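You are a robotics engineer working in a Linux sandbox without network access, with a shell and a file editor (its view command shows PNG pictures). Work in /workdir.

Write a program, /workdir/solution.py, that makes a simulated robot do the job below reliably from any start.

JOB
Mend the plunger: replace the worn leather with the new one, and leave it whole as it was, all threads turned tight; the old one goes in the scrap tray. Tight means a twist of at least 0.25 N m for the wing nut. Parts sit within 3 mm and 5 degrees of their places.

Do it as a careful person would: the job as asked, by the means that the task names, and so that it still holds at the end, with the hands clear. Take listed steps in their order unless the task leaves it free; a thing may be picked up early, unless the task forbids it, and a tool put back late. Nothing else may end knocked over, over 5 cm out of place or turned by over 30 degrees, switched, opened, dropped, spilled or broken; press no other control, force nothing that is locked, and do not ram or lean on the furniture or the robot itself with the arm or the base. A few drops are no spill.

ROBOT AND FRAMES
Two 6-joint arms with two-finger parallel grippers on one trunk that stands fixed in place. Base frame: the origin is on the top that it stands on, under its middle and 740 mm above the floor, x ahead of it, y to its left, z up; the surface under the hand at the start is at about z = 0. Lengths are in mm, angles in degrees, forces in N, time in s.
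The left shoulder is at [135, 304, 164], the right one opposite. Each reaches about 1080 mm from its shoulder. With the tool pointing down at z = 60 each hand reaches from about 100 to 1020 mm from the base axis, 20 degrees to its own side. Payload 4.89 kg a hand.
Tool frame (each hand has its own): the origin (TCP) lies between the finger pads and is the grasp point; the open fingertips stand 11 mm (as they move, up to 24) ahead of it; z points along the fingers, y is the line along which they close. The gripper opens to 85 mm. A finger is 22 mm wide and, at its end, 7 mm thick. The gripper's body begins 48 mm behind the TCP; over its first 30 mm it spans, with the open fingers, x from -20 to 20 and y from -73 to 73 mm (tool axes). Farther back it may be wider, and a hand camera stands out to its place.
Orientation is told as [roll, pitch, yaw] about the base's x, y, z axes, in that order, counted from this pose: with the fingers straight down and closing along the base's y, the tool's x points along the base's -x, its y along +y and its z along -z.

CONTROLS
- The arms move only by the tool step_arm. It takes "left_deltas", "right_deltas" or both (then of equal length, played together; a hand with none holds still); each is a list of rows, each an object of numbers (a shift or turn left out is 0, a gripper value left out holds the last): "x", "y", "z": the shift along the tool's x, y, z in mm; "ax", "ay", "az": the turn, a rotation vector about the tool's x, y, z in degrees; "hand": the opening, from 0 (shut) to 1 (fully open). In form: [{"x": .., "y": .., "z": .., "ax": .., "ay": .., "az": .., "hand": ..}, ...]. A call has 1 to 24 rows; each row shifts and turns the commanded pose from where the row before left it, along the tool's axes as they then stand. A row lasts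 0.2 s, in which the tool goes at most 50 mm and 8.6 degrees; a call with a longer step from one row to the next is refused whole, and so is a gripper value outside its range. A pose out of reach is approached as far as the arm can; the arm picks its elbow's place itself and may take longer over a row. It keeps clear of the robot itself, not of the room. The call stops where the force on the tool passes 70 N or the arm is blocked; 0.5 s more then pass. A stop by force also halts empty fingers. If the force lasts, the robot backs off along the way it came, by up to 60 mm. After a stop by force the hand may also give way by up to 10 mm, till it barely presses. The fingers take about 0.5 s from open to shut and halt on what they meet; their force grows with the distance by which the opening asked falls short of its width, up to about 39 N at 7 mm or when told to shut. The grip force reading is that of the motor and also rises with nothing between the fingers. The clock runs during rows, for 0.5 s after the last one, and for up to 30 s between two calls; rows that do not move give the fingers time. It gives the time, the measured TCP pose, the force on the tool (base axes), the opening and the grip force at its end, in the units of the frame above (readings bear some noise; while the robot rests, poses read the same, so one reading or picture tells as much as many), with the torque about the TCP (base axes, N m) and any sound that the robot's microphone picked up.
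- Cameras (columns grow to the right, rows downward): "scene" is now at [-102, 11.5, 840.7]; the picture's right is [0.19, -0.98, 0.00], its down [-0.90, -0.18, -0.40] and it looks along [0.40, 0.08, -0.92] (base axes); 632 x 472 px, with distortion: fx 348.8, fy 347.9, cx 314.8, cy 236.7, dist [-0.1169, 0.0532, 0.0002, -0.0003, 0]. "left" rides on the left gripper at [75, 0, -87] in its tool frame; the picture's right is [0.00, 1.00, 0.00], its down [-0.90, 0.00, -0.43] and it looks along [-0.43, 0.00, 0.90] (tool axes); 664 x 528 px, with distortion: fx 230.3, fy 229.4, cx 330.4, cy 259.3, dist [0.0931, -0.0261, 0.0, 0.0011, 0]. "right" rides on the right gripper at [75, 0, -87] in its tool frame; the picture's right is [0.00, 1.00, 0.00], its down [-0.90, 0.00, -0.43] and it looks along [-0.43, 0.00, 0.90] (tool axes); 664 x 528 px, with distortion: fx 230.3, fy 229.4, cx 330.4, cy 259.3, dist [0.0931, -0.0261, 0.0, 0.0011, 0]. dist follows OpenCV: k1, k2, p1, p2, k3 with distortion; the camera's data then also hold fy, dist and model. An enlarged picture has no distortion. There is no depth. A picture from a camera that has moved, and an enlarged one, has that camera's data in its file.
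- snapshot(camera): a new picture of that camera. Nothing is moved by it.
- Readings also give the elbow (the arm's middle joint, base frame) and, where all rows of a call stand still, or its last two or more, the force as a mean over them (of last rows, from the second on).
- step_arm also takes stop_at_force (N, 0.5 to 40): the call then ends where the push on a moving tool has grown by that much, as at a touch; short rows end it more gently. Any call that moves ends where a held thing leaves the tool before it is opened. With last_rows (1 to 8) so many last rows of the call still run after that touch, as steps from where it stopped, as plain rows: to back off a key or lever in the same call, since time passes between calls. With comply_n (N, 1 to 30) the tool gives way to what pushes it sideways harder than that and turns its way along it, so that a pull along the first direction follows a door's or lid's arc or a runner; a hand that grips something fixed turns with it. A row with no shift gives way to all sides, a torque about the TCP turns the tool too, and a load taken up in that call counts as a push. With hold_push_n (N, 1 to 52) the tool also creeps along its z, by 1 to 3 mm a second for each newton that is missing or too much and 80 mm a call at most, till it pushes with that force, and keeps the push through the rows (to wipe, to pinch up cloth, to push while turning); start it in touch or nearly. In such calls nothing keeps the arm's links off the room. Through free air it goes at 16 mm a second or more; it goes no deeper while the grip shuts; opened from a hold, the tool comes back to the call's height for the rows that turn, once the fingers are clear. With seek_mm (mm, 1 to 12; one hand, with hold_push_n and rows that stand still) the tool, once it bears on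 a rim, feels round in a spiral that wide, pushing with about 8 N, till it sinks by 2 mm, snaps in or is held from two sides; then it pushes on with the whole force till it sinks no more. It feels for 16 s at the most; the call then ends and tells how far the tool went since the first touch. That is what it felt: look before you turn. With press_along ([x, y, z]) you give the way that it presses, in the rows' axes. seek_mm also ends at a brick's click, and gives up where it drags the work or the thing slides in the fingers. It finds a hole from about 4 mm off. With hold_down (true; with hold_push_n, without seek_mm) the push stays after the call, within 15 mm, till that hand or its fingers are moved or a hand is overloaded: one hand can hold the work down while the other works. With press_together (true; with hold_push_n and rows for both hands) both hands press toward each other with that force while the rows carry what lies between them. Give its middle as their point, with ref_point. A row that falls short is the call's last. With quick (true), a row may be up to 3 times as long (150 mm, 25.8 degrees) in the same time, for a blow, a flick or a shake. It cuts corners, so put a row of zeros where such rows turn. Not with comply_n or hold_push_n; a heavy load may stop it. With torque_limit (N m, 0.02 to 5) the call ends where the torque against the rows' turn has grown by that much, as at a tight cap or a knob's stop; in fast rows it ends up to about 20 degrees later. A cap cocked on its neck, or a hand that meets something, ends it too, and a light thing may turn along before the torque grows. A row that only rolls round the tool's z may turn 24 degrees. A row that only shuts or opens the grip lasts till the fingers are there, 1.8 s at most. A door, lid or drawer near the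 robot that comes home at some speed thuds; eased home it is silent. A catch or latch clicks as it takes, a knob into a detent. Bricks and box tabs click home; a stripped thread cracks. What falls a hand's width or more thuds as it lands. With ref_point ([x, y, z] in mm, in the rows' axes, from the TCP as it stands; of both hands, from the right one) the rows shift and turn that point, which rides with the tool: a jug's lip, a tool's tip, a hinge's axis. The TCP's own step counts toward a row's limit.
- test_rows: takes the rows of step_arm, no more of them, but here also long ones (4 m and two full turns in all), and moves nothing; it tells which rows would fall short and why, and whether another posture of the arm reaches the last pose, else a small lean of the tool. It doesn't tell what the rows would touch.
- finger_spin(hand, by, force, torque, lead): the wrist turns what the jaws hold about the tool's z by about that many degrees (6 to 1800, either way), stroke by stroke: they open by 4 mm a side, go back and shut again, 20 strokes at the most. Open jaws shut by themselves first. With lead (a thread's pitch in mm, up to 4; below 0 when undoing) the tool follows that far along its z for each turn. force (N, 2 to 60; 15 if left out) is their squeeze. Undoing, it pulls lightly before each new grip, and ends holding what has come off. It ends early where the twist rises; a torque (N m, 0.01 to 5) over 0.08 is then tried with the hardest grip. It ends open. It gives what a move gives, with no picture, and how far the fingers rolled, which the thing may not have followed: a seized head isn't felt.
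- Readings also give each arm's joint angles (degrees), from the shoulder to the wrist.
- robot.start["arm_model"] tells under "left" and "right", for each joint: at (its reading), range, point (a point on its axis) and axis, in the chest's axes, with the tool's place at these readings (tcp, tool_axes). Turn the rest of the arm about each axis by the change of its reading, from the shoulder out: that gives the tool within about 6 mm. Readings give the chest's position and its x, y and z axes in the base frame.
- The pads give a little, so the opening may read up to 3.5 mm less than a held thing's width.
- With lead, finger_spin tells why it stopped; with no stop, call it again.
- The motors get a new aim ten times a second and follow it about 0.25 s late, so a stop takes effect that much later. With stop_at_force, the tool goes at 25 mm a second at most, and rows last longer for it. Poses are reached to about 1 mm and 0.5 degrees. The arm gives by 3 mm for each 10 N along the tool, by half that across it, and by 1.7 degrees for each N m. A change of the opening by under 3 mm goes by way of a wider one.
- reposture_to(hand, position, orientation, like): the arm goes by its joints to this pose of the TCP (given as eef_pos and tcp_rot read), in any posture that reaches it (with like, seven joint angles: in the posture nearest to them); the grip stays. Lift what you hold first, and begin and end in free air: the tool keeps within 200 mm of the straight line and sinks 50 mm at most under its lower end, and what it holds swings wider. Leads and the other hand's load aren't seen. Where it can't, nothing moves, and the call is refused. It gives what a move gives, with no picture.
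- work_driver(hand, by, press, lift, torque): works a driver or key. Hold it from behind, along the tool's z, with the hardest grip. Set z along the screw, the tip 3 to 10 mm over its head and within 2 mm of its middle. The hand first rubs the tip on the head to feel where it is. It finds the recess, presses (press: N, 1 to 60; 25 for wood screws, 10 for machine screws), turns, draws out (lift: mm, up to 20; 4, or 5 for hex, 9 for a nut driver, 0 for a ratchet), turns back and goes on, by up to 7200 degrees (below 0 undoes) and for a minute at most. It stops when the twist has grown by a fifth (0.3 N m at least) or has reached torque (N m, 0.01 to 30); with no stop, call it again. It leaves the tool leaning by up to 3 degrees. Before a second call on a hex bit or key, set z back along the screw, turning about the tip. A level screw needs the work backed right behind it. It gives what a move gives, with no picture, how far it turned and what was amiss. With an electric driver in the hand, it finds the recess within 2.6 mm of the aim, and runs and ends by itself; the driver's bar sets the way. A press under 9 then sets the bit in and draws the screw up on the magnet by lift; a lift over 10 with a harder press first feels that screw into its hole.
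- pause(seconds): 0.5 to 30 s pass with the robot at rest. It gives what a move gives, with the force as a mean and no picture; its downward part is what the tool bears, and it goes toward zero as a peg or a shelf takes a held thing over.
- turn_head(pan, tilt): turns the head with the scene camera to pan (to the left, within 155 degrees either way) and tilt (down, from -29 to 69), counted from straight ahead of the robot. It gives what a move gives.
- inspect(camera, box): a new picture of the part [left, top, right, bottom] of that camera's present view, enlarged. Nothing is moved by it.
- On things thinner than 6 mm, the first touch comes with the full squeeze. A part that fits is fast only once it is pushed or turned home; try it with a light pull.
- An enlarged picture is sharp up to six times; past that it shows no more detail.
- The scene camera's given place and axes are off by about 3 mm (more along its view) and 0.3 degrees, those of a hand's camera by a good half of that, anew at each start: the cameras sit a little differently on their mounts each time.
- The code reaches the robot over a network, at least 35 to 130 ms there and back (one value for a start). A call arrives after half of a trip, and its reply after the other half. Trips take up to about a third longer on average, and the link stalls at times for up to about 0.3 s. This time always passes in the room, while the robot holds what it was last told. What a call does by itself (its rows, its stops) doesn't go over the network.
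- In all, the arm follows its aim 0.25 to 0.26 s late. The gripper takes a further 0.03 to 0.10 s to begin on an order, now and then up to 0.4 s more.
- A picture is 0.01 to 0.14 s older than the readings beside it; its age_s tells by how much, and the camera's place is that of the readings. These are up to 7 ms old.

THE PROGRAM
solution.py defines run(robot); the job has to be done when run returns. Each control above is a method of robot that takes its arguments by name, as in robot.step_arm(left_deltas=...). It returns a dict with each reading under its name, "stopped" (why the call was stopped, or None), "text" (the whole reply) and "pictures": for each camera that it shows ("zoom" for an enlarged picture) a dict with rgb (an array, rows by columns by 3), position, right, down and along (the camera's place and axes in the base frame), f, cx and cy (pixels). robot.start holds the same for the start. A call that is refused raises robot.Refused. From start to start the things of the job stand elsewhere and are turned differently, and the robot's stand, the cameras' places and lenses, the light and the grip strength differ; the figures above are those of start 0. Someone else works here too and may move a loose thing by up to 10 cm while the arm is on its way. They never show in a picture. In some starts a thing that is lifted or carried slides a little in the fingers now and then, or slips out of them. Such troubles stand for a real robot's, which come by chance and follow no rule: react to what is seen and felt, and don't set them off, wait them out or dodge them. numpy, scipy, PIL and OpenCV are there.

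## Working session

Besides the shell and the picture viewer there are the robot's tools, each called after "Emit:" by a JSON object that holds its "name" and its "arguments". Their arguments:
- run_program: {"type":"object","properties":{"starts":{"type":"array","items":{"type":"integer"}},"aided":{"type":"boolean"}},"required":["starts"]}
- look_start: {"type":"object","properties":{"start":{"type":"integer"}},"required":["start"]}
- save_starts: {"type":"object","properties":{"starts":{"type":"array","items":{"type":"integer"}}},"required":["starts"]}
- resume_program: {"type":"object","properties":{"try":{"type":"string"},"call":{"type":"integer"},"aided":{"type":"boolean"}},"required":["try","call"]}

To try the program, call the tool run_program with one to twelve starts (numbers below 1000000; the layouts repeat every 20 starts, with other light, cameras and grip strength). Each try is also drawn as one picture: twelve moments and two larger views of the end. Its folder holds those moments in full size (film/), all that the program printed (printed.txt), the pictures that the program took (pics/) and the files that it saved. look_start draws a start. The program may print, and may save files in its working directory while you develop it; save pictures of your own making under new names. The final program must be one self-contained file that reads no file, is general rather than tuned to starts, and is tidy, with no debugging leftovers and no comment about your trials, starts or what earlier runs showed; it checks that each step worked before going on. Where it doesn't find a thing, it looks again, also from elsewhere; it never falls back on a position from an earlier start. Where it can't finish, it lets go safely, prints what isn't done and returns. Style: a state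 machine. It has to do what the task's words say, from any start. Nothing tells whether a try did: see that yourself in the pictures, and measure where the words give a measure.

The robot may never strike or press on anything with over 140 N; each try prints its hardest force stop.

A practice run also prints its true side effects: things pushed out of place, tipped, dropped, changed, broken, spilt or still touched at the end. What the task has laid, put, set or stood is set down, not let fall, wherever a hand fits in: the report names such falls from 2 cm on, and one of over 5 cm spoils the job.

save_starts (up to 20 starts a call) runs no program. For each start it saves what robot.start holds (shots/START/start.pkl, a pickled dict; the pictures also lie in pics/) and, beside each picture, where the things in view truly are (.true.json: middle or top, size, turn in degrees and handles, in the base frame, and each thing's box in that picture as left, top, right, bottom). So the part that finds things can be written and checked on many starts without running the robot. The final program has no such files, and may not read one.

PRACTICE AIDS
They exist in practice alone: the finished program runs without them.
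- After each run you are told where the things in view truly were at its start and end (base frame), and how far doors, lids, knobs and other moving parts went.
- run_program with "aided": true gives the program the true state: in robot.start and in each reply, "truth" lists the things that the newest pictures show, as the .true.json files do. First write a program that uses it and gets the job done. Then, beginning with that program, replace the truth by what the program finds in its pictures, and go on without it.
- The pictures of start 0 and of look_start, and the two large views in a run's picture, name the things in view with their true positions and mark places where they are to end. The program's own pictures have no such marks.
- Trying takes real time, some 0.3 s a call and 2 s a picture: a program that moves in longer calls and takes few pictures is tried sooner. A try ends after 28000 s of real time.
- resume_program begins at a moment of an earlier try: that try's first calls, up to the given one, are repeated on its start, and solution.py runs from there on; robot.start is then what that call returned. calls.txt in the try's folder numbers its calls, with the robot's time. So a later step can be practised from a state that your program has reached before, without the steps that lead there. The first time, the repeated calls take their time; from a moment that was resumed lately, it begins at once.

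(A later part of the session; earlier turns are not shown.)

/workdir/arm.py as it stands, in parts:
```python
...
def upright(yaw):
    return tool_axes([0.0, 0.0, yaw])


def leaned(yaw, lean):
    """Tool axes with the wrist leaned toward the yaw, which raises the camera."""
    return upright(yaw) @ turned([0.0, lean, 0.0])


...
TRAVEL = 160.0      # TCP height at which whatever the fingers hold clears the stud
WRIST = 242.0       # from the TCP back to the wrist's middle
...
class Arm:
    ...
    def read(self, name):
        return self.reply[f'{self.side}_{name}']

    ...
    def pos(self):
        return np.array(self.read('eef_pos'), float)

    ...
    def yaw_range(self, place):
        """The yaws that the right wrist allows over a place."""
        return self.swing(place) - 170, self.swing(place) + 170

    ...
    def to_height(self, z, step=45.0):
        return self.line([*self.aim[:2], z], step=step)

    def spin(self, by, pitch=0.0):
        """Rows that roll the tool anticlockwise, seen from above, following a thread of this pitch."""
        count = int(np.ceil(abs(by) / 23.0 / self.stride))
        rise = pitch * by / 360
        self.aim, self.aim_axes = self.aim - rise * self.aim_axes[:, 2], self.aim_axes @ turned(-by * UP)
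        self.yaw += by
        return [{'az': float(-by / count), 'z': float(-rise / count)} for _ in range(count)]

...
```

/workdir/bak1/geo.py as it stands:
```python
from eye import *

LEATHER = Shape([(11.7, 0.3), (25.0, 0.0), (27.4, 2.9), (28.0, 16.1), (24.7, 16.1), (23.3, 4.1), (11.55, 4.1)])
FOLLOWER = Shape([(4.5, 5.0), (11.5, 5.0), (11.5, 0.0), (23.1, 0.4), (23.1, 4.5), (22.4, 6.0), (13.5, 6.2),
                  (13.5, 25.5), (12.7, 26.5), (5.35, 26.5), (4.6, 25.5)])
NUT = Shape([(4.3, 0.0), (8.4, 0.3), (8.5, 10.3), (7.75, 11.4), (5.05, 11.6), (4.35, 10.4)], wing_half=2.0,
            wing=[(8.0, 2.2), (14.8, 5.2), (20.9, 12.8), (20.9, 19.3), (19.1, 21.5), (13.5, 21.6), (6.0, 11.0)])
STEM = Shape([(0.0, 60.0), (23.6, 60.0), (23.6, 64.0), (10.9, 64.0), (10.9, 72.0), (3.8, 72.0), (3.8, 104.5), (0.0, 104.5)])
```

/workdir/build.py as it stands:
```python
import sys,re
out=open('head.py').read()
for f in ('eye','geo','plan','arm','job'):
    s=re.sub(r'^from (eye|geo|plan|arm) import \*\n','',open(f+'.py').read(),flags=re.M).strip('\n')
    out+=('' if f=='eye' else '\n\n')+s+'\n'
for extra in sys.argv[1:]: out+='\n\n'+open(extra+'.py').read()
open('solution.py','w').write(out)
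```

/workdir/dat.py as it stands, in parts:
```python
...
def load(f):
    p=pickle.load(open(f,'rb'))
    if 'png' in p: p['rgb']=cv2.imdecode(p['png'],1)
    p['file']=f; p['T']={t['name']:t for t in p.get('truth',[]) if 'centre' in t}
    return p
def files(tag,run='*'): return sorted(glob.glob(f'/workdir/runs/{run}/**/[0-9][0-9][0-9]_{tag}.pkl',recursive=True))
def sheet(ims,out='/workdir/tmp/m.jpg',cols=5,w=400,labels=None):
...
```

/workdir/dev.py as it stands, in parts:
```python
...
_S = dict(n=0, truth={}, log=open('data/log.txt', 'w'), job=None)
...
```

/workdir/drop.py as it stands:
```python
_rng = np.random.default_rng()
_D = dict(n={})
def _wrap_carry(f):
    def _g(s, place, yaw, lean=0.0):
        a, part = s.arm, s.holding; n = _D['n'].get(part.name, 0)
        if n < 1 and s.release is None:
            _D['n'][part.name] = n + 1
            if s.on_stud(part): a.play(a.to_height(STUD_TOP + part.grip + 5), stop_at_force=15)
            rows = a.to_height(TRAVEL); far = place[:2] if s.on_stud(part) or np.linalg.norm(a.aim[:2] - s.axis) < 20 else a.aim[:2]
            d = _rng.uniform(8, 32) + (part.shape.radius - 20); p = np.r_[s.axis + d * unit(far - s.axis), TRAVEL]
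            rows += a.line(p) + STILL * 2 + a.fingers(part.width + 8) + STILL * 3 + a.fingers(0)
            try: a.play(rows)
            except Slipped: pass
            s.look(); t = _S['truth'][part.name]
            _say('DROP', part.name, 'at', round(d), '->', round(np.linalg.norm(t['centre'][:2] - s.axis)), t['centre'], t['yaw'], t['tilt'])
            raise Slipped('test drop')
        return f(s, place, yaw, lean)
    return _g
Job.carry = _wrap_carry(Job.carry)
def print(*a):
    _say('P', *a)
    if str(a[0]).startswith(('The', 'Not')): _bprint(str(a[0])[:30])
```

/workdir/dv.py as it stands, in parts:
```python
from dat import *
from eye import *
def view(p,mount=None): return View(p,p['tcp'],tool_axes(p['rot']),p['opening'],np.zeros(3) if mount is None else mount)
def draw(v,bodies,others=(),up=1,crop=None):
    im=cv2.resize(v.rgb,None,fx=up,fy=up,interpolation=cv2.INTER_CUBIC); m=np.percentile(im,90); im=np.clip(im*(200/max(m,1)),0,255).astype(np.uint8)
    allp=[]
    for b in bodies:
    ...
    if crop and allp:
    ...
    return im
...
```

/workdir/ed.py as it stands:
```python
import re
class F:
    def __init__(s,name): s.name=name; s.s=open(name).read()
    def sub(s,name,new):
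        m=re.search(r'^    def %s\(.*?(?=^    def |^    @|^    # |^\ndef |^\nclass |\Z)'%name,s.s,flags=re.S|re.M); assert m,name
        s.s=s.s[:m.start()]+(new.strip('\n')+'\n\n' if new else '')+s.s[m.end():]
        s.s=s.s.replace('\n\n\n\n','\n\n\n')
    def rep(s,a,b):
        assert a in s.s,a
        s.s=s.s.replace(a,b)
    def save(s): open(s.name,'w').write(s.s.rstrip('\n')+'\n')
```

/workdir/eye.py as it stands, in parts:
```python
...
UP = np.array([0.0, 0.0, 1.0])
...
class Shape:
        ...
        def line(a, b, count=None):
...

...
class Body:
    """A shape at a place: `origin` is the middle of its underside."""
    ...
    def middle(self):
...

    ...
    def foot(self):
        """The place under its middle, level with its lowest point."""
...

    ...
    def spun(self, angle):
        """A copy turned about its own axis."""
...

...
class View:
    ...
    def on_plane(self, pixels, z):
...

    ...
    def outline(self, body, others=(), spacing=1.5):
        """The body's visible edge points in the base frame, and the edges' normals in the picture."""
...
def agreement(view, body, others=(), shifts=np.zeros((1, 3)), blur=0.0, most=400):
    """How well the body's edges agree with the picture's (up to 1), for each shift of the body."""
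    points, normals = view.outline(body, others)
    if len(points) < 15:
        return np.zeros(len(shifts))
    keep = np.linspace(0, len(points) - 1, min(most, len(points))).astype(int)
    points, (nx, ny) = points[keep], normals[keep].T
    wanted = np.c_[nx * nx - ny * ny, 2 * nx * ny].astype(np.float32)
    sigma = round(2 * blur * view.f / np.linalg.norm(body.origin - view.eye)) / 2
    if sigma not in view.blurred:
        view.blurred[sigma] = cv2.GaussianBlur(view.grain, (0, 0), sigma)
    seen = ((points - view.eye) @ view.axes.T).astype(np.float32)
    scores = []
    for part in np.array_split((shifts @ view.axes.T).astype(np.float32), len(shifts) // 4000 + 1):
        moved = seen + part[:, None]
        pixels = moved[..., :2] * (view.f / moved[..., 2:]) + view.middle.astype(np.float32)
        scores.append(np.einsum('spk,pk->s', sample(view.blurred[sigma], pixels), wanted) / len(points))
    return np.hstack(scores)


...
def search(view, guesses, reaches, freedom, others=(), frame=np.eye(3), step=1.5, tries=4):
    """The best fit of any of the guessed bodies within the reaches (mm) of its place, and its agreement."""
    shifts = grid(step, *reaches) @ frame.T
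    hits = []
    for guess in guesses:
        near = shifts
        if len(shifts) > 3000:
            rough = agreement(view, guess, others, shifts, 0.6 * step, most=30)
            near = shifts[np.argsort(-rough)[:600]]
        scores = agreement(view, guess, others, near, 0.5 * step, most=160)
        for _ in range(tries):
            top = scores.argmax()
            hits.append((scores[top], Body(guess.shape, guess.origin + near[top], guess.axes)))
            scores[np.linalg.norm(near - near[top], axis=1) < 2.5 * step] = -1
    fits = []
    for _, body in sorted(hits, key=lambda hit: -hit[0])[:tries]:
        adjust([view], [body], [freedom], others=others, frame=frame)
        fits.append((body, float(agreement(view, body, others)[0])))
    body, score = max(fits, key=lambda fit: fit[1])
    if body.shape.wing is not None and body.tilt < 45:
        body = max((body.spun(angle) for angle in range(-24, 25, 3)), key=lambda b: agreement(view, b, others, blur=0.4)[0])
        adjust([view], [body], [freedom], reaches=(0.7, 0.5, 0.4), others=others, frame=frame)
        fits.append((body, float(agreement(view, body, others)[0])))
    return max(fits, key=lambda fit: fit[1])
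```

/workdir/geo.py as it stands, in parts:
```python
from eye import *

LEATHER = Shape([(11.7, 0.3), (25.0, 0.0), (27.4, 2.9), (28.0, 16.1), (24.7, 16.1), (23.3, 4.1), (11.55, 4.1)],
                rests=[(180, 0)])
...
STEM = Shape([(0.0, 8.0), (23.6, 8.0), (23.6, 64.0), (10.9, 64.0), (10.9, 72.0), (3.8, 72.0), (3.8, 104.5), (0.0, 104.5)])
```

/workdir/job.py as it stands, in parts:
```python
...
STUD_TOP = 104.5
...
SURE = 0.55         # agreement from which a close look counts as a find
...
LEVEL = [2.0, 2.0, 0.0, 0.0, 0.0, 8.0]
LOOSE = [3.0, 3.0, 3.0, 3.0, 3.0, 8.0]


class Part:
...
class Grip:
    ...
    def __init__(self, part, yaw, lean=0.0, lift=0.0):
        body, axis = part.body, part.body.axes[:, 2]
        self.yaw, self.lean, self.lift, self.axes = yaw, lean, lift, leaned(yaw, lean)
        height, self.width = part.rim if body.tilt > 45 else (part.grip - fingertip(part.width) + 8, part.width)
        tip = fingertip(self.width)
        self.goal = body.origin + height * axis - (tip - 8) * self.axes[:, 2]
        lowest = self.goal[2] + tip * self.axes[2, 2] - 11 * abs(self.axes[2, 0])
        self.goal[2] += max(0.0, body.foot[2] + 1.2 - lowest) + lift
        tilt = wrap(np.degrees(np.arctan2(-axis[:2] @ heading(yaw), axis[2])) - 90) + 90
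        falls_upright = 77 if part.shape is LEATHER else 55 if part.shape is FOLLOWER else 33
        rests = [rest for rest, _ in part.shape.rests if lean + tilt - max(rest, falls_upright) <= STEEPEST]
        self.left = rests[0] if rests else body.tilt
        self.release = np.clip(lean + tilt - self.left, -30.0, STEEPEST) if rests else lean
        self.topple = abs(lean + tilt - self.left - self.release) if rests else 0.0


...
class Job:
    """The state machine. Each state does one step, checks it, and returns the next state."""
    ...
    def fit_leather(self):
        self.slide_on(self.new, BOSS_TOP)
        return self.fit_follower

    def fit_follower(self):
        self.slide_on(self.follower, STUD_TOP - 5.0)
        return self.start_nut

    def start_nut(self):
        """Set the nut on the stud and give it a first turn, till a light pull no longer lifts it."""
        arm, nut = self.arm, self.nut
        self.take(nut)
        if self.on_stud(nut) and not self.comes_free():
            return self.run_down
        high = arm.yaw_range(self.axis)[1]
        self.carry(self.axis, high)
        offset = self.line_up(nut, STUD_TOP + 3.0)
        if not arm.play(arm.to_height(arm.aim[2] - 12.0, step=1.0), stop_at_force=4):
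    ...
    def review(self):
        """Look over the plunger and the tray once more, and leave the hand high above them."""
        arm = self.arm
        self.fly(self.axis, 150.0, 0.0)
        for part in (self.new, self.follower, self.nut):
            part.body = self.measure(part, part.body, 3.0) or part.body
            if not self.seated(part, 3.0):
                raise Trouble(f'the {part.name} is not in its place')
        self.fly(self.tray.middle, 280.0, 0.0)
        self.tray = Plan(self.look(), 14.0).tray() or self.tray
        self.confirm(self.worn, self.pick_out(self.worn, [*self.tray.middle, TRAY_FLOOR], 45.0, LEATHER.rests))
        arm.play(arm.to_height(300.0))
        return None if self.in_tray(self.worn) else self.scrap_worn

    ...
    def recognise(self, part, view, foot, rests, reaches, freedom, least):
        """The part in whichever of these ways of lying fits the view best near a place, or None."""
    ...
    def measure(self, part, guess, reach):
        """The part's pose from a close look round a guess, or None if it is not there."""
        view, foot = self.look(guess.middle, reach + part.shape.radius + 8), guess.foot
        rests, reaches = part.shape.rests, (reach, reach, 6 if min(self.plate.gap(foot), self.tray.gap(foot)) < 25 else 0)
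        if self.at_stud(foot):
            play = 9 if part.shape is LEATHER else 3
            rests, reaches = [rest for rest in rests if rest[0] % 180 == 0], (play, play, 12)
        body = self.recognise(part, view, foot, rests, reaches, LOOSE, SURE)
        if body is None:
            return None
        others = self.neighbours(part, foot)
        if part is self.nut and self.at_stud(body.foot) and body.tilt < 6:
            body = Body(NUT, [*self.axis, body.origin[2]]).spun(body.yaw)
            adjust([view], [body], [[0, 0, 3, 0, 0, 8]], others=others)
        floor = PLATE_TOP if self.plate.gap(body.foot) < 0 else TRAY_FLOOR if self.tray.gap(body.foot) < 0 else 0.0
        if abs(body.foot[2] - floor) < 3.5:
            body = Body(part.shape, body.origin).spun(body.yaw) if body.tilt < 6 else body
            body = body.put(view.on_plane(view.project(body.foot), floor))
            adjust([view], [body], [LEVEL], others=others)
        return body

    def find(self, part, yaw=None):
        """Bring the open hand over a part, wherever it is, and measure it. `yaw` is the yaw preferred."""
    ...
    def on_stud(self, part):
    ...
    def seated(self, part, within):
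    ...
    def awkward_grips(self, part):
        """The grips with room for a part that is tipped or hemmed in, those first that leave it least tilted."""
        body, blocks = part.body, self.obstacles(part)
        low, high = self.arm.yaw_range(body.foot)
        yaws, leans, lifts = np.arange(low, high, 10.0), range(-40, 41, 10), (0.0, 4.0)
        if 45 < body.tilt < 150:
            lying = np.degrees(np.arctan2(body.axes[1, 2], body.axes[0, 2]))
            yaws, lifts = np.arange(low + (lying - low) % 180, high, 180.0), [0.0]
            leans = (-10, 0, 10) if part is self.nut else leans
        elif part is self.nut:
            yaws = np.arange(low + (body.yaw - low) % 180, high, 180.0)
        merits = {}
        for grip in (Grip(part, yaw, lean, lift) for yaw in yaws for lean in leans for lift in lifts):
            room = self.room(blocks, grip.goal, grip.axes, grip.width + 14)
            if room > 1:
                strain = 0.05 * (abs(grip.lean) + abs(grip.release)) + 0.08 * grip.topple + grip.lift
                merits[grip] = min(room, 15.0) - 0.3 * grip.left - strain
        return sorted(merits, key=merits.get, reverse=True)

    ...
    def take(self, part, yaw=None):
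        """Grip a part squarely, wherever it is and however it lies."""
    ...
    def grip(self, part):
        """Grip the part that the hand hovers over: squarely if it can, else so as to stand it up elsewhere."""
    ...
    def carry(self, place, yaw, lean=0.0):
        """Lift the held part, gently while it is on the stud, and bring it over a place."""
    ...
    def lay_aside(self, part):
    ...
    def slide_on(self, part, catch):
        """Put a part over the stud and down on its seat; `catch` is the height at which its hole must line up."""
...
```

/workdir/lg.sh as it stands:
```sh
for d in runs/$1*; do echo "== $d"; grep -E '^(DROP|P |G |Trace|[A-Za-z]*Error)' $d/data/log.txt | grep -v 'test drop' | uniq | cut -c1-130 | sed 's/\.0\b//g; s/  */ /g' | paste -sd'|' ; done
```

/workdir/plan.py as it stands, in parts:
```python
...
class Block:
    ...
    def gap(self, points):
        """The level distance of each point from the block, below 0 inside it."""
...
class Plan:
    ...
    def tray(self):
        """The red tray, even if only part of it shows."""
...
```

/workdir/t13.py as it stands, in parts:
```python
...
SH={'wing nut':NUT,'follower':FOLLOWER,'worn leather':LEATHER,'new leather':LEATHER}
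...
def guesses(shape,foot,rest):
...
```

```bash
cd /workdir; sed -n '152,161p;175,186p;273,284p' runs/023_start60/data/log.txt | cut -c1-230 | sed 's/<take<lay_aside<lay_[a-z]*//; s/  */ /g'; sed -n '123,146p' runs/023_start60/data/log.txt | grep -E '^M' | cut -c1-140; grep -n "S pic" runs/023_start60/data/log.txt | sed -n '5,36p' | awk '{print $3,$NF,$(NF-1)}' | paste -sd' '
```

```text
M 240 fly<grip [208.5, 145.4, 63.8] e[ 0.2 -0.3 0.8] y15 F[1.0, 0.0, -0.1] T-0.01 o56.0 
M 242 settle<grip [208.6, 144.9, 24.3] e[ 0.3 -0.8 1.3] y15 F[-0.8, 0.2, -0.6] T0.0 o56.0 
M 243 settle<grip [208.6, 145.7, 23.5] e[0.3 0. 0.5] y15 F[0.5, 0.6, 0.5] T0.01 o56.0 
G wing nut tilt 122 lean [0.2, 0.1, 14.9] release 32 w 41.8
M 245 close_on<grip [208.7, 145.6, 23.9] e[ 0.2 -0.1 0.7] y15 F[-0.4, -0.3, -0.1] T0.0 o41.9 
G closed 41.9
M 253 fly<carry<stand_up [180.5, 149.6, 160.9] e[ 0.5 -0.4 0.9] y-75 F[0.4, -0.8, -0.4] T0.02 o41.9 ([179.0, 155.0, 145.0], 15.0, 89) 
M 254 touch_down<stand_up [179.5, 150.1, 51.3] e[-0.6 0.2 -1.2] y-75 F[0.0, 0.0, 0.5] T0.02 o41.9 ([178.0, 155.0, 36.0], 15.0, 89) 
M 257 touch_down<stand_up [179.5, 149.1, 24.8] e[-0.5 -0.9 8.3] y-75 F[-0.2, -0.3, 0.8] T0.0 o41.9 ([178.0, 155.0, 9.0], 15.0, 89) stopped in row 10 (right hand): the force on the tool changed by as mu 
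M 258 let_go<touch_down<stand_up [179.5, 149.4, 64.3] e[ 0. 0.3 -0.5] y-75 F[0.8, 0.7, 0.2] T0.02 o59.7 
M 277 fly<grip [179.2, 162.7, 64.8] e[ 0.9 -0.1 0.2] y-75 F[-0.4, 0.8, 0.3] T0.02 o55.6 
M 280 settle<grip [178.3, 164.1, 25.2] e[-0. 1.3 0.6] y-75 F[-0.6, 0.3, 0.6] T-0.01 o55.6 
M 280 settle<grip [178.3, 164.0, 25.2] e[-0. 1.2 0.6] y-75 F[-0.4, -0.5, 0.1] T-0.01 o55.6 
M 281 settle<grip [178.4, 162.7, 24.4] e[ 0.1 -0.1 -0.2] y-75 F[0.7, 0.6, 0.2] T0.03 o55.6 
G wing nut tilt 92 lean [-0.3, -9.9, -74.3] release 65 w 41.8
M 283 close_on<grip [178.3, 162.9, 25.0] e[-0.1 0.1 0.5] y-75 F[0.2, 0.6, 1.0] T0.0 o40.7 
G closed 40.7
M 292 fly<carry<stand_up [54.2, 223.0, 160.5] e[-125.8 73. 0.5] y150 F[-0.4, 0.2, -0.9] T-0.01 o40.7 ([56.0, 222.0, 142.0], -112.0, 60) 
M 294 fly<carry<stand_up [180.8, 149.7, 159.8] e[ 0.8 -0.3 -0.2] y150 F[-0.9, 1.4, 0.3] T-0.02 o0.0 ([138.0, 85.0, 11.0], 115.0, 0) stopped in row 8 (right hand): the held thing left the tool; the comma hear
P lay_nut: the part slipped out of the fingers
M 295 recover [180.8, 149.7, 159.8] e[0. 0. 0.] y151 F[-1.0, -0.5, 0.0] T0.0 o0.0 ([138.0, 85.0, 11.0], 115.0, 0) 
M 297 let_go<recover [181.1, 149.5, 200.1] e[ 0.3 -0.2 0.3] y150 F[-0.3, 0.3, 0.5] T0.0 o59.6 
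M 410 fly<grip [297.3, 59.8, 75.0] e[-0.3 0.2 -0.4] y-92 F[-0.1, -0.5, 0.3] T-0.03 o59.9 
M 413 settle<grip [297.4, 59.9, 35.0] e[-0.2 0.3 -0.4] y-92 F[-0.3, -0.2, 1.0] T-0.02 o59.9 
G follower tilt 116 lean [0.0, -0.1, -91.5] release 65 w 46.0
M 415 close_on<grip [297.3, 59.9, 35.1] e[-0.3 0.2 -0.2] y-92 F[0.7, 0.0, 0.1] T-0.02 o46.0 
G closed 46.0
 T reaches<work_spot<stand_up right hand would fall short: row 7 (row 7: the arm would meet the robot's body; short by 8.0 mm and 0.0 degrees; another posture of the arm reaches the last pos
 T reaches<work_spot<stand_up right hand would fall short: row 5 (row 5: the arm would meet the robot's body; short by 31.0 mm and 0.0 degrees; no clear posture reaches the last pose from he
M 424 fly<carry<stand_up [-92.2, 296.2, 161.3] e[-212.2 56.2 1.3] y165 F[-0.7, 0.4, -1.6] T0.01 o46.0 ([-87.0, 288.0, 144.0], 0.0, 115) 
M 428 fly<carry<stand_up [120.0, 239.3, 159.5] e[ 0. -0.7 -0.5] y165 F[-1.1, 0.2, -0.8] T-0.01 o46.0 ([139.0, 234.0, 161.0], 117.0, 50) 
M 429 touch_down<stand_up [120.4, 239.4, 53.5] e[ 0.4 -0.5 0.6] y165 F[0.2, 0.5, -0.9] T-0.02 o46.0 ([140.0, 234.0, 55.0], 117.0, 50) 
M 432 touch_down<stand_up [119.6, 239.7, 24.7] e[-0.5 -0.1 7.8] y165 F[-0.7, 0.4, 0.2] T-0.01 o46.0 ([139.0, 235.0, 26.0], 117.0, 50) stopped in row 11 (right hand): the force on the tool changed by as
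M 433 let_go<touch_down<stand_up [119.5, 239.8, 64.2] e[-0.1 0.1 -0.5] y165 F[-1.5, 0.6, 0.6] T0.0 o63.8 
M 216 fly<hover<close_in<find<lay_nut [212.5, 146.1, 67.0] e[0.4 0.4 0.6] y-78 F[0.6, -0.4, -0.4] T-0.05 o34.2   
M 221 fly<hover<close_in<find<lay_nut [212.4, 147.1, 66.9] e[-0.2  0.3  0.5] y-76 F[0.2, -0.3, 0.0] T-0.01 o34.2   
M 226 fly<hover<close_in<find<take<lay_aside<lay_nut [212.4, 147.1, 66.9] e[-0.2  0.3  0.5] y-75 F[-0.1, 0.5, 1.1] T0.01 o34.2   
M 232 fly<hover<close_in<find<take<lay_aside<lay_nut [212.4, 146.1, 65.9] e[-0.2 -0.7 -0.5] y-75 F[-0.3, -1.0, 0.5] T0.0 o34.2   
pic6 q0.61 t0.0 pic7 q0.72 t0.0 pic8 q0.80 t0.5 pic10 q0.19 t1.5 pic11 q0.18 t0.0 pic11 q0.14 t90.0 pic11 q0.18 t90.0 pic11 q0.82 t121.0 pic12 q0.31 t0.0 pic12 q0.47 t90.0 pic12 q0.51 t90.0 pic12 q0.52 t121.0 pic13 q0.24 t0.0 pic13 q0.35 t90.0 pic13 q0.30 t90.0 pic13 q0.27 t121.0 pic14 q0.30 t0.8 pic14 q0.38 t88.9 pic14 q0.30 t89.4 pic14 q0.30 t120.2 pic15 q0.21 t0.0 pic15 q0.46 t90.0 pic15 q0.41 t90.0 pic15 q0.56 t121.0 pic16 q0.27 t2.8 pic16 q0.32 t91.3 pic16 q0.33 t89.7 pic16 q0.63 t122.2 pic17 q0.25 t1.3 pic17 q0.29 t89.3 pic17 q0.36 t88.4 pic17 q0.66 t122.4
```

```bash
cd /workdir; sed -n '96,103p' runs/023_start60/data/log.txt | cut -c1-130; cat > t16.py <<'E'
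from t13 import *
for tag,run in (('in_hand','017*'),):
    C={}
    for f in files(tag,run):
        p=load(f); v=view(p,p['mount'])
        n,t=min(((n,t) for n,t in p['T'].items() if n in SH),key=lambda x:np.linalg.norm(np.array(x[1]['centre'])-p['tcp']))
        b=Body(SH[n],np.array(t['centre'])-UP*SH[n].height/2).spun(p['rot'][2])
        C.setdefault(n,[]).append(len(v.outline(b)[0]))
    print({n:(min(c),max(c)) for n,c in C.items()})
ims=[]
f=[f for f in files('measure','023*')]
for x in f:
    p=load(x); t=p['T'].get('worn leather')
    if t and t['tilt']>15 and np.linalg.norm(view(p).on_plane(view(p).size/2,75)[:2]-[300,150])<15:
        v=view(p,p['mount']); others=[Body(STEM,[300,150,0])]; foot=np.array([300,150,66.])
        fits=[search(v,guesses(LEATHER,foot,r),(9,9,12),LOOSE,others) for r in ((0,0),(180,0),(12,0),(24,0))]
        b,q=max(fits,key=lambda f:f[1]); print(lab(p),[round(f[1],2) for f in fits],b.middle.round(1),round(b.tilt),t['centre'],t['tilt']); ims.append(draw(v,[b],others,crop=420))
        if len(ims)>=5: break
sheet(ims,cols=5,w=280)
E
python t16.py
```

```text
M 165 fly<hunt<find<lay_nut [284.2, 150.1, 320.2] e[-0.2 -0.3  0.2] y0 F[-0.2, 0.1, 0.7] T-0.01 o85.0   
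  S pic11 recognise<pick_out<hunt<find<lay_nut [288.4  93.6   0. ] y180 t0.0 q0.18
  S pic11 recognise<pick_out<hunt<find<lay_nut [292.3 191.6   8.5] y-45 t90.0 q0.14
  S pic11 recognise<pick_out<hunt<find<lay_nut [290.9  96.6   8.5] y-159 t90.0 q0.18
  S pic11 recognise<pick_out<hunt<find<lay_nut [326.9 124.1  12.8] y-150 t121.0 q0.82
  C wrong colour wing nut
  V pick_out wing nut None true ([212.0, 147.0, 7.0], 105.0, 121)
  S pic12 recognise<pick_out<hunt<find<lay_nut [318.  259.7   0. ] y14 t0.0 q0.31
{'new leather': (368, 377), 'follower': (264, 277), 'wing nut': (197, 204)}
023s60 030_measure [0.39, 0.44, 0.4, 0.83] [293.5 144.5  78.1] 21 [294.0, 144.0, 78.0] 21
023s60 040_measure [0.45, 0.47, 0.55, 0.87] [293.6 144.8  78.2] 21 [294.0, 144.0, 78.0] 21
023s60 041_measure [0.46, 0.47, 0.57, 0.87] [293.7 144.6  77.9] 21 [294.0, 144.0, 78.0] 21
023s60 043_measure [0.45, 0.45, 0.51, 0.87] [293.5 144.7  77.8] 21 [294.0, 144.0, 78.0] 21
023s60 063_measure [0.44, 0.47, 0.51, 0.86] [293.5 144.5  78.2] 21 [294.0, 144.0, 78.0] 21
```

View /workdir/tmp/m.jpg

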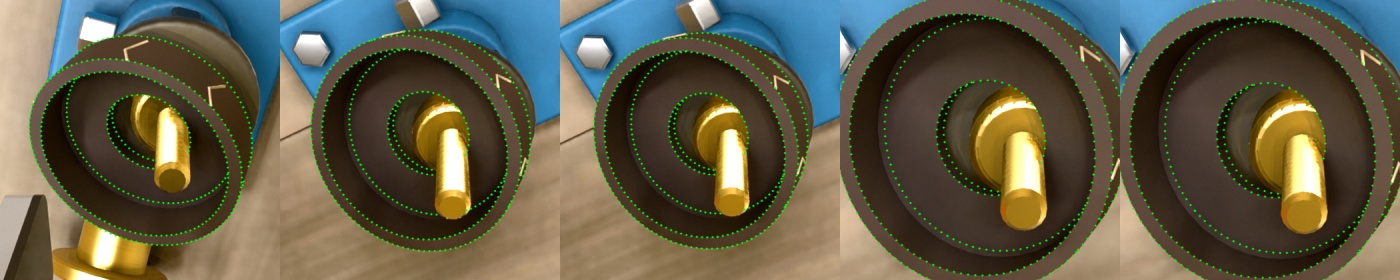

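```bash
cd /workdir; python - <<'E'
from ed import F
f=F('eye.py')
f.rep('''    if len(points) < 15:
        return np.zeros(len(shifts))
''','''    if len(points) < 15:
        return np.zeros(len(shifts))
    shown = min(1.0, len(points) / 90)
''')
f.rep("    return np.hstack(scores)\n","    return shown * np.hstack(scores)\n")
f.rep('''    hits = []
    for guess in guesses:''','''    hits, screens = [], others if max(reaches) < 20 else ()
    for guess in guesses:''')
f.rep("rough = agreement(view, guess, others, shifts","rough = agreement(view, guess, screens, shifts")
f.rep("scores = agreement(view, guess, others, near","scores = agreement(view, guess, screens, near")
f.save()
f=F('arm.py')
f.sub('route','''
    def pivot(self, pos, axes):
        """Where the hand stands upright on its way to or from a leaning pose: never farther out than it must."""
        return min(pos[:2], pos[:2] - WRIST * axes[:2, 2], key=lambda place: np.linalg.norm(place - self.base))

    def route(self, pos, yaw, lean=0.0):
        """Rows to a pose. Unless it is a small step, they lead upright by way of the travel height."""
        axes, rows = leaned(yaw, lean), []
        if np.linalg.norm(pos[:2] - self.aim[:2]) > 15 or abs(yaw - self.yaw) > 20 or axes[:, 2] @ self.aim_axes[:, 2] < 0.99:
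            if self.aim[2] < TRAVEL:
                rows += self.to_height(TRAVEL)
            if self.aim_axes[2, 2] > -0.995:
                rows += self.line([*self.pivot(self.aim, self.aim_axes), self.aim[2]], upright(self.yaw))
            over = np.array([*self.pivot(pos, axes), max(TRAVEL, pos[2])])
            rows += self.spin(np.clip(self.yaw, *self.yaw_range(over)) - self.yaw) + self.line(over) + self.spin(yaw - self.yaw)
            if lean:
                rows += self.line([*pos[:2], over[2]], axes)
        return rows + self.line(pos, axes)
''')
f.save()
f=F('job.py')
f.rep("body.foot[2] + 1.2 - lowest","body.foot[2] + 0.8 - lowest")
f.rep("leans = (-10, 0, 10) if part is self.nut else leans","leans = [0] if part is self.nut else leans")
f.rep("LOOSE = [3.0, 3.0, 3.0, 3.0, 3.0, 8.0]\n","LOOSE = [3.0, 3.0, 3.0, 3.0, 3.0, 8.0]\nPROPPED = [(12, 0), (24, 0), (156, 0), (168, 0)]    # ways of lying on the edge of something\n")
f.rep('''        rests, reaches = part.shape.rests, (reach, reach, 6 if min(self.plate.gap(foot), self.tray.gap(foot)) < 25 else 0)
''','''        uneven = min(self.plate.gap(foot), self.tray.gap(foot)) < 30
        rests, reaches = part.shape.rests, (reach, reach, 6 if uneven else 0)
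''')
f.rep('''        body = self.recognise(part, view, foot, rests, reaches, LOOSE, SURE)
        if body is None:
''','''        body = self.recognise(part, view, foot, rests, reaches, LOOSE, SURE)
        if body is None and uneven and part is not self.nut:
            body = self.recognise(part, view, foot, PROPPED, reaches, LOOSE, SURE)
        if body is None:
''')
f.sub('fit_follower','''
    def fit_follower(self):
        """Put the follower on. If it has fallen, see first that it did not knock the leather off its seat."""
        if self.follower.lost:
            self.find(self.follower)
            self.find(self.new)
        if not self.seated(self.new, 1.8):
            if self.holding or self.on_stud(self.follower):
                self.lay_aside(self.follower)
            return self.fit_leather
        self.slide_on(self.follower, STUD_TOP - 5.0)
        return self.start_nut
''')
f.rep('''        arm = self.arm
        self.take(part)
        self.carry(self.axis, arm.yaw)
''','''        arm = self.arm
        if self.holding is not part:
            self.find(part)
            if self.seated(part, 1.8):
                return
            self.grip(part)
        self.take(part)
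        self.carry(self.axis, arm.yaw)
''')
f.save()
s=open('drop.py').read()
s+='''_find = Job.find
def _find2(s, part, yaw=None):
    try: _find(s, part, yaw)
    except Trouble as t:
        if 'nowhere' in str(t): raise RuntimeError(f"{t} {_S['truth'][part.name]}")
        raise
Job.find = _find2
'''
s=s.replace("n = _D['n'].get(part.name, 0)\n        if n < 1 and s.release is None:\n            _D['n'][part.name] = n + 1","k = (part.name, place is s.axis); n = _D['n'].get(k, 0)\n        if n < 1 and s.release is None:\n            _D['n'][k] = n + 1\n        if n < 1 and s.release is None and _rng.random() < 0.7:")
open('drop.py','w').write(s)
E
grep -n "_D\[" drop.py; python build.py dev drop; python -c "import solution"; rm -rf data
```

```text
5:        a, part = s.arm, s.holding; k = (part.name, place is s.axis); n = _D['n'].get(k, 0)
7:            _D['n'][k] = n + 1
```

Emit:
{"name": "run_program", "arguments": {"starts": [61,62,64,66], "aided": true}}

```text
start 61: the program ran to its end; ended at 453 s after 180 calls; force stops 0; side effects: none; picture: runs/024_start61/film.png
truly, at the start (base frame, mm): new leather middle [264.0, 137.0, 8.0], turned 153.0 degrees; follower middle [250.0, 0.0, 81.0], turned -90.0 degrees; wing nut middle [250.0, 0.0, 105.0], turned -90.0 degrees; worn leather middle [250.0, 0.0, 72.0], turned -90.0 degrees; scrap tray top [178.0, -136.0, 4.0], turned -111.0 degrees; pump barrel middle [612.0, 430.0, 140.0], turned -55.0 degrees; leaflet middle [574.0, -56.0, 133.0], turned -102.0 degrees
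truly, at the end (base frame, mm): new leather middle [264.0, 137.0, 8.0], turned 153.0 degrees; follower middle [250.0, 0.0, 81.0], turned -90.0 degrees; wing nut middle [276.0, -12.0, 19.0], turned 54.0 degrees; worn leather middle [250.0, 0.0, 72.0], turned -90.0 degrees; scrap tray top [178.0, -136.0, 4.0], turned -111.0 degrees; scrap tray middle [178.0, -136.0, 11.0], turned -111.0 degrees; leaflet middle [574.0, -56.0, 133.0], turned -102.0 degrees; woven grip middle [93.0, -263.0, 28.0], turned -54.0 degrees
Not done:

start 62: the program ran to its end; ended at 1040 s after 549 calls; force stops 0; side effects: none; picture: runs/024_start62/film.png
truly, at the start (base frame, mm): scrap tray top [278.0, -271.0, 4.0], turned -69.0 degrees; leaflet middle [473.0, 85.0, 133.0], turned -80.0 degrees; pump barrel middle [562.0, 430.0, 140.0], turned -55.0 degrees
truly, at the end (base frame, mm): new leather middle [200.0, 0.0, 72.0], turned -36.0 degrees; follower middle [193.0, 200.0, 13.0], turned 139.0 degrees; scrap tray top [278.0, -271.0, 4.0], turned -69.0 degrees; leaflet middle [473.0, 85.0, 133.0], turned -80.0 degrees; scrap tray middle [278.0, -271.0, 11.0], turned -69.0 degrees; woven grip middle [3.0, -311.0, 28.0], turned -64.0 degrees
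Not done:

start 64: the program ran to its end; ended at 284 s after 167 calls; force stops 0; side effects: none; picture: runs/024_start64/film.png
truly, at the start (base frame, mm): new leather middle [354.0, 318.0, 8.0], turned 145.0 degrees; follower middle [300.0, 150.0, 81.0], turned -90.0 degrees; wing nut middle [300.0, 150.0, 105.0], turned -90.0 degrees; worn leather middle [300.0, 150.0, 72.0], turned -90.0 degrees; scrap tray top [251.0, -24.0, 4.0], turned -58.0 degrees; leaflet middle [595.0, 58.0, 133.0], turned -106.0 degrees; pump barrel middle [662.0, 580.0, 140.0], turned -55.0 degrees; scrap tray middle [251.0, -24.0, 11.0], turned -58.0 degrees
truly, at the end (base frame, mm): new leather middle [354.0, 318.0, 8.0], turned 145.0 degrees; follower middle [300.0, 150.0, 81.0], turned -90.0 degrees; wing nut middle [371.0, 96.0, 7.0], turned -52.0 degrees; worn leather middle [300.0, 150.0, 72.0], turned -90.0 degrees; scrap tray top [251.0, -24.0, 4.0], turned -58.0 degrees; scrap tray middle [251.0, -24.0, 11.0], turned -58.0 degrees; leaflet middle [595.0, 58.0, 133.0], turned -106.0 degrees
Not done:

start 66: the program ran to its end; ended at 2569 s after 668 calls; force stops 4, the hardest at 70 N; side effects: none; picture: runs/024_start66/film.png
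truly, at the start (base frame, mm): new leather middle [243.0, 346.0, 8.0], turned -78.0 degrees; follower middle [300.0, 100.0, 81.0], turned -90.0 degrees; wing nut middle [300.0, 100.0, 105.0], turned -90.0 degrees; worn leather middle [300.0, 100.0, 72.0], turned -90.0 degrees; scrap tray top [291.0, -105.0, 4.0], turned -115.0 degrees; pump barrel middle [662.0, 530.0, 140.0], turned -55.0 degrees; leaflet middle [515.0, 122.0, 133.0], turned -90.0 degrees; scrap tray middle [291.0, -105.0, 11.0], turned -115.0 degrees
truly, at the end (base frame, mm): new leather middle [243.0, 346.0, 8.0], turned -78.0 degrees; follower middle [300.0, 100.0, 81.0], turned -90.0 degrees; wing nut middle [279.0, 105.0, 91.0], turned 88.0 degrees; worn leather middle [300.0, 100.0, 72.0], turned -90.0 degrees; scrap tray top [291.0, -105.0, 4.0], turned -115.0 degrees; leaflet middle [566.0, 121.0, 133.0], turned -81.0 degrees; pump barrel middle [662.0, 530.0, 140.0], turned -55.0 degrees
CRASH RuntimeError("the wing nut is nowhere to be seen {'name': 'wing nut', 'centre': [279.0, 105.0, 91.0]
```

```bash
cd /workdir; bash lg.sh 024 | cut -c1-2200; grep -nE '^M.*(70 N|passe|blocked|stopped)' runs/024_start66/data/log.txt | grep -v "as mu" | cut -c1-260 | head -8
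```

```text
== runs/024_start61
DROP wing nut at 24 -> 29 [276, -12, 19] 54 0|P lay_nut: there is no room to grip the wing nut|P Not done: lay nut, lay follower, scrap worn, fit leather, fit follower, start nut, run down, tighten, review
== runs/024_start62
DROP wing nut at 19 -> 135 [204, -135, 11] 87 0|DROP follower at 19 -> 75 [271, -24, 18] -46 115|G follower tilt 116 lean [-0.1, -0.3, -52.5] release 65 w 46|G closed 45.9|P lay_follower: the part slipped out of the fingers|G follower tilt 116 lean [-0.1, 0, 25.5] release 65 w 46|G closed 45.7|G stood at [269.9 180.1 64.7] yaw 165 [78.4, 42.7, 0, 96.5, 131.6, 154.8, -81.6]|G worn leather tilt 21 lean [0, -0.2, -15.5] release 2 w 55.6|P scrap_worn: the fingers did not close on the worn leather|G worn leather tilt 21 lean [0, 0, -5.5] release -1 w 55.6|G closed 56.5|G stood at [210.5 239.9 70.3] yaw -105 [65.8, 33.4, 0, 88.1, 120.4, 90.3, 170.7]|DROP worn leather at 29 -> 383 [218, 383, 8] 88 0|P scrap_worn: the part slipped out of the fingers|DROP new leather at 36 -> 215 [82, 179, 8] -35 0|DROP follower at 29 -> 200 [193, 200, 13] 139 0|G follower tilt 180 lean [0.1, -10, 174.4] release 55 w 46|P fit_follower: the fingers did not close on the follower|G follower tilt 179 lean [-0.1, -9.8, -25.9] release 54 w 46|P fit_follower: the fingers did not close on the follower|G follower tilt 176 lean [0, -40.2, -145.7] release 26 w 46|P fit_follower: the fingers did not close on the follower|G follower tilt 179 lean [0.4, -40.2, 143.7] release 25 w 46|P fit_follower: the fingers did not close on the follower|G follower tilt 180 lean [0.2, -40, 134.1] release 25 w 46|P fit_follower: the fingers did not close on the follower|P Not done: fit follower, start nut, run down, tighten, review
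== runs/024_start64
DROP wing nut at 17 -> 89 [371, 96, 7] -52 121|P lay_nut: there is no room to grip the wing nut|P Not done: lay nut, lay follower, scrap worn, fit leather, fit follower, start nut, run down, tighten, review
== runs/024_start66
DROP wing nut at 25 -> 22 [279, 105, 91] 88 11|P lay_nut: stopped in row 6 (right hand): the force on the tool passed its limit at 70 N (the readings are from after the stop); t|P lay_nut: stopped in row 7 (right hand): the force on the tool passed its limit at 70 N (the readings are from after the stop); t|Traceback (most recent call last):|RuntimeError: the wing nut is nowhere to be seen {'name': 'wing nut', 'centre': [279, 105, 91], 'size': [42, 17, 22], 
415:M 606 fly<hover<close_in<find<lay_nut [531.9, 124.8, 240.5] e[-115.6  -23.6   80.5] y-1 F[0.6, -0.3, 0.1] T0.06 o34.1  stopped in row 6 (right hand): the force on the tool passed its limit  
700:M 988 fly<hover<close_in<find<lay_nut [490.7, -84.5, 169.2] e[-0.7 -3.7  9.2] y8 F[0.5, -0.2, 0.3] T0.02 o34.2  stopped in row 7 (right hand): the force on the tool passed its limit  
984:M 1406 fly<hover<close_in<find<lay_nut [500.8, -86.1, 183.8] e[-13.9  -6.9  23.8] y10 F[0.0, 0.4, 0.3] T-0.01 o34.5  stopped in row 7 (right hand): the force on the tool passed its limit  
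1353:M 1922 fly<hover<close_in<find<lay_nut [569.7, 0.1, 202.0] e[-52.   -0.8  42. ] y-30 F[-0.3, 0.1, -0.6] T-0.01 o33.8  stopped in row 7 (right hand): the force on the tool passed its limit  
```

```bash
cd /workdir
L=runs/024_start62/data/log.txt; n=$(grep -n "G closed 45.9" $L | cut -d: -f1); sed -n "$((n+1)),$((n+4))p" $L | cut -c1-200; n=$(grep -n "G worn leather tilt 21" $L | head -1| cut -d: -f1); sed -n "$((n+1))p" $L | cut -c1-200;  n=$(grep -n "G follower tilt 180" $L | head -1| cut -d: -f1); sed -n "$((n-10)),$((n+1))p" $L | cut -c1-150 | sed 's/<close_in.*follower//'; echo; for f in runs/01[67]*/data/log.txt; do grep -B2 "left the tool" $f | grep '^M' | cut -c1-175 | sed 's/ e\[[^]]*\]//; s/F\[.*T[-0-9.]*//; s/stopped in/STOP/'; done
```

```text
M 314 fly<carry<stand_up<take<lay_aside<lay_follower [274.2, 74.4, 160.0] e[   4.2 -105.6    0. ] y165 F[0.2, -0.1, -0.6] T0.0 o0.1 ([301.0, -17.0, 18.0], -56.0, 115) stopped in row 7 (right hand): th
P lay_follower: the part slipped out of the fingers
M 315 recover [273.7, 74.2, 160.5] e[-0.5 -0.2  0.5] y-53 F[-0.1, -1.2, 0.6] T-0.01 o0.1 ([301.0, -17.0, 18.0], -56.0, 115)  
M 317 let_go<recover [273.6, 74.1, 200.6] e[-0.6 -0.3  0.6] y-53 F[-0.4, 0.1, 0.0] T-0.01 o63.5   
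M 433 close_on<grip<scrap_worn [201.5, 6.6, 97.0] e[-0.5 -2.4  5. ] y-16 F[-5.1, -10.9, 13.3] T0.01 o49.1   
M 915 fly<hover [200.3, -0.8, 126.1] e[-0.5 -0.4 -0.2] y-6 F[-0.3, 0.4, 0.1] T0.03 o73.9   
  S pic144 recognise<measure [199.9   0.5  64. ] y-1 t0.4 q0.96
  S pic144 recognise<measure [200.    0.3  82.5] y-2 t176.1 q0.67
  V measure new leather [199.9   0.5  72. ] y-1 t0.4 true ([200.0, 1.0, 72.0], -36.0, 0)
M 919 fly<hover [195.1, 0.8, 142.0] e[-0.3  0.3 -0. ] y-6 F[0.7, 0.1, -0.1] T-0.02 o45.1   
  S pic145 recognise<measure [200.2   2.3  51.4] y0 t2.3 q0.40
  S pic145 recognise<measure [196.5   0.8  77.3] y0 t179.8 q0.65
  V measure follower [196.5   0.9  64.1] y0 t179.8 true ([193.0, 200.0, 13.0], 139.0, 0)
M 926 fly<grip<slide_on<fit_follower [199.2, 0.2, 128.5] e[ 0.4 -0.4  0.7] y174 F[0.1, 0.0, 0.0] T0.01 o60.0   
M 928 settle<grip<slide_on<fit_follower [198.0, 0.3, 87.9] e[-0.8 -0.3  0.1] y174 F[0.1, 0.1, 0.3] T0.0 o60.0   
G follower tilt 180 lean [0.1, -10.0, 174.4] release 55 w 46.0
M 930 close_on<grip<slide_on<fit_follower [198.1, 0.3, 88.1] e[-0.5 -0.3  0.3] y174 F[-0.3, 1.0, -0.9] T0.0 o55.7   

M 166 carry<lay_aside<lay_follower [299.4, 99.6, 147.0] y90  o27.0 ([299.0, 100.0, 123.0], -90.0, 0)  
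M 168 fly<carry<lay_aside<lay_follower [300.0, 230.0, 160.1] y90  o0.1 ([299.0, 241.0, 13.0], -111.0, 0)  heard: thud
M 169 recover [300.1, 229.9, 160.0] y90  o0.1 ([299.0, 241.0, 13.0], -111.0, 0) STOP row 1 (right hand): the held thing left the
M 162 settle<grip<take<lay_aside<lay_follower [299.8, 0.2, 106.8] y90  o45.0   
M 163 close_on<grip<take<lay_aside<lay_follower [299.8, 0.3, 106.9] y90  o26.9   
M 166 carry<lay_aside<lay_follower [300.2, 0.4, 145.3] y90  o0.0 ([300.0, 0.0, 81.0], -90.0, 0) STOP row 1 (right hand): the he
```

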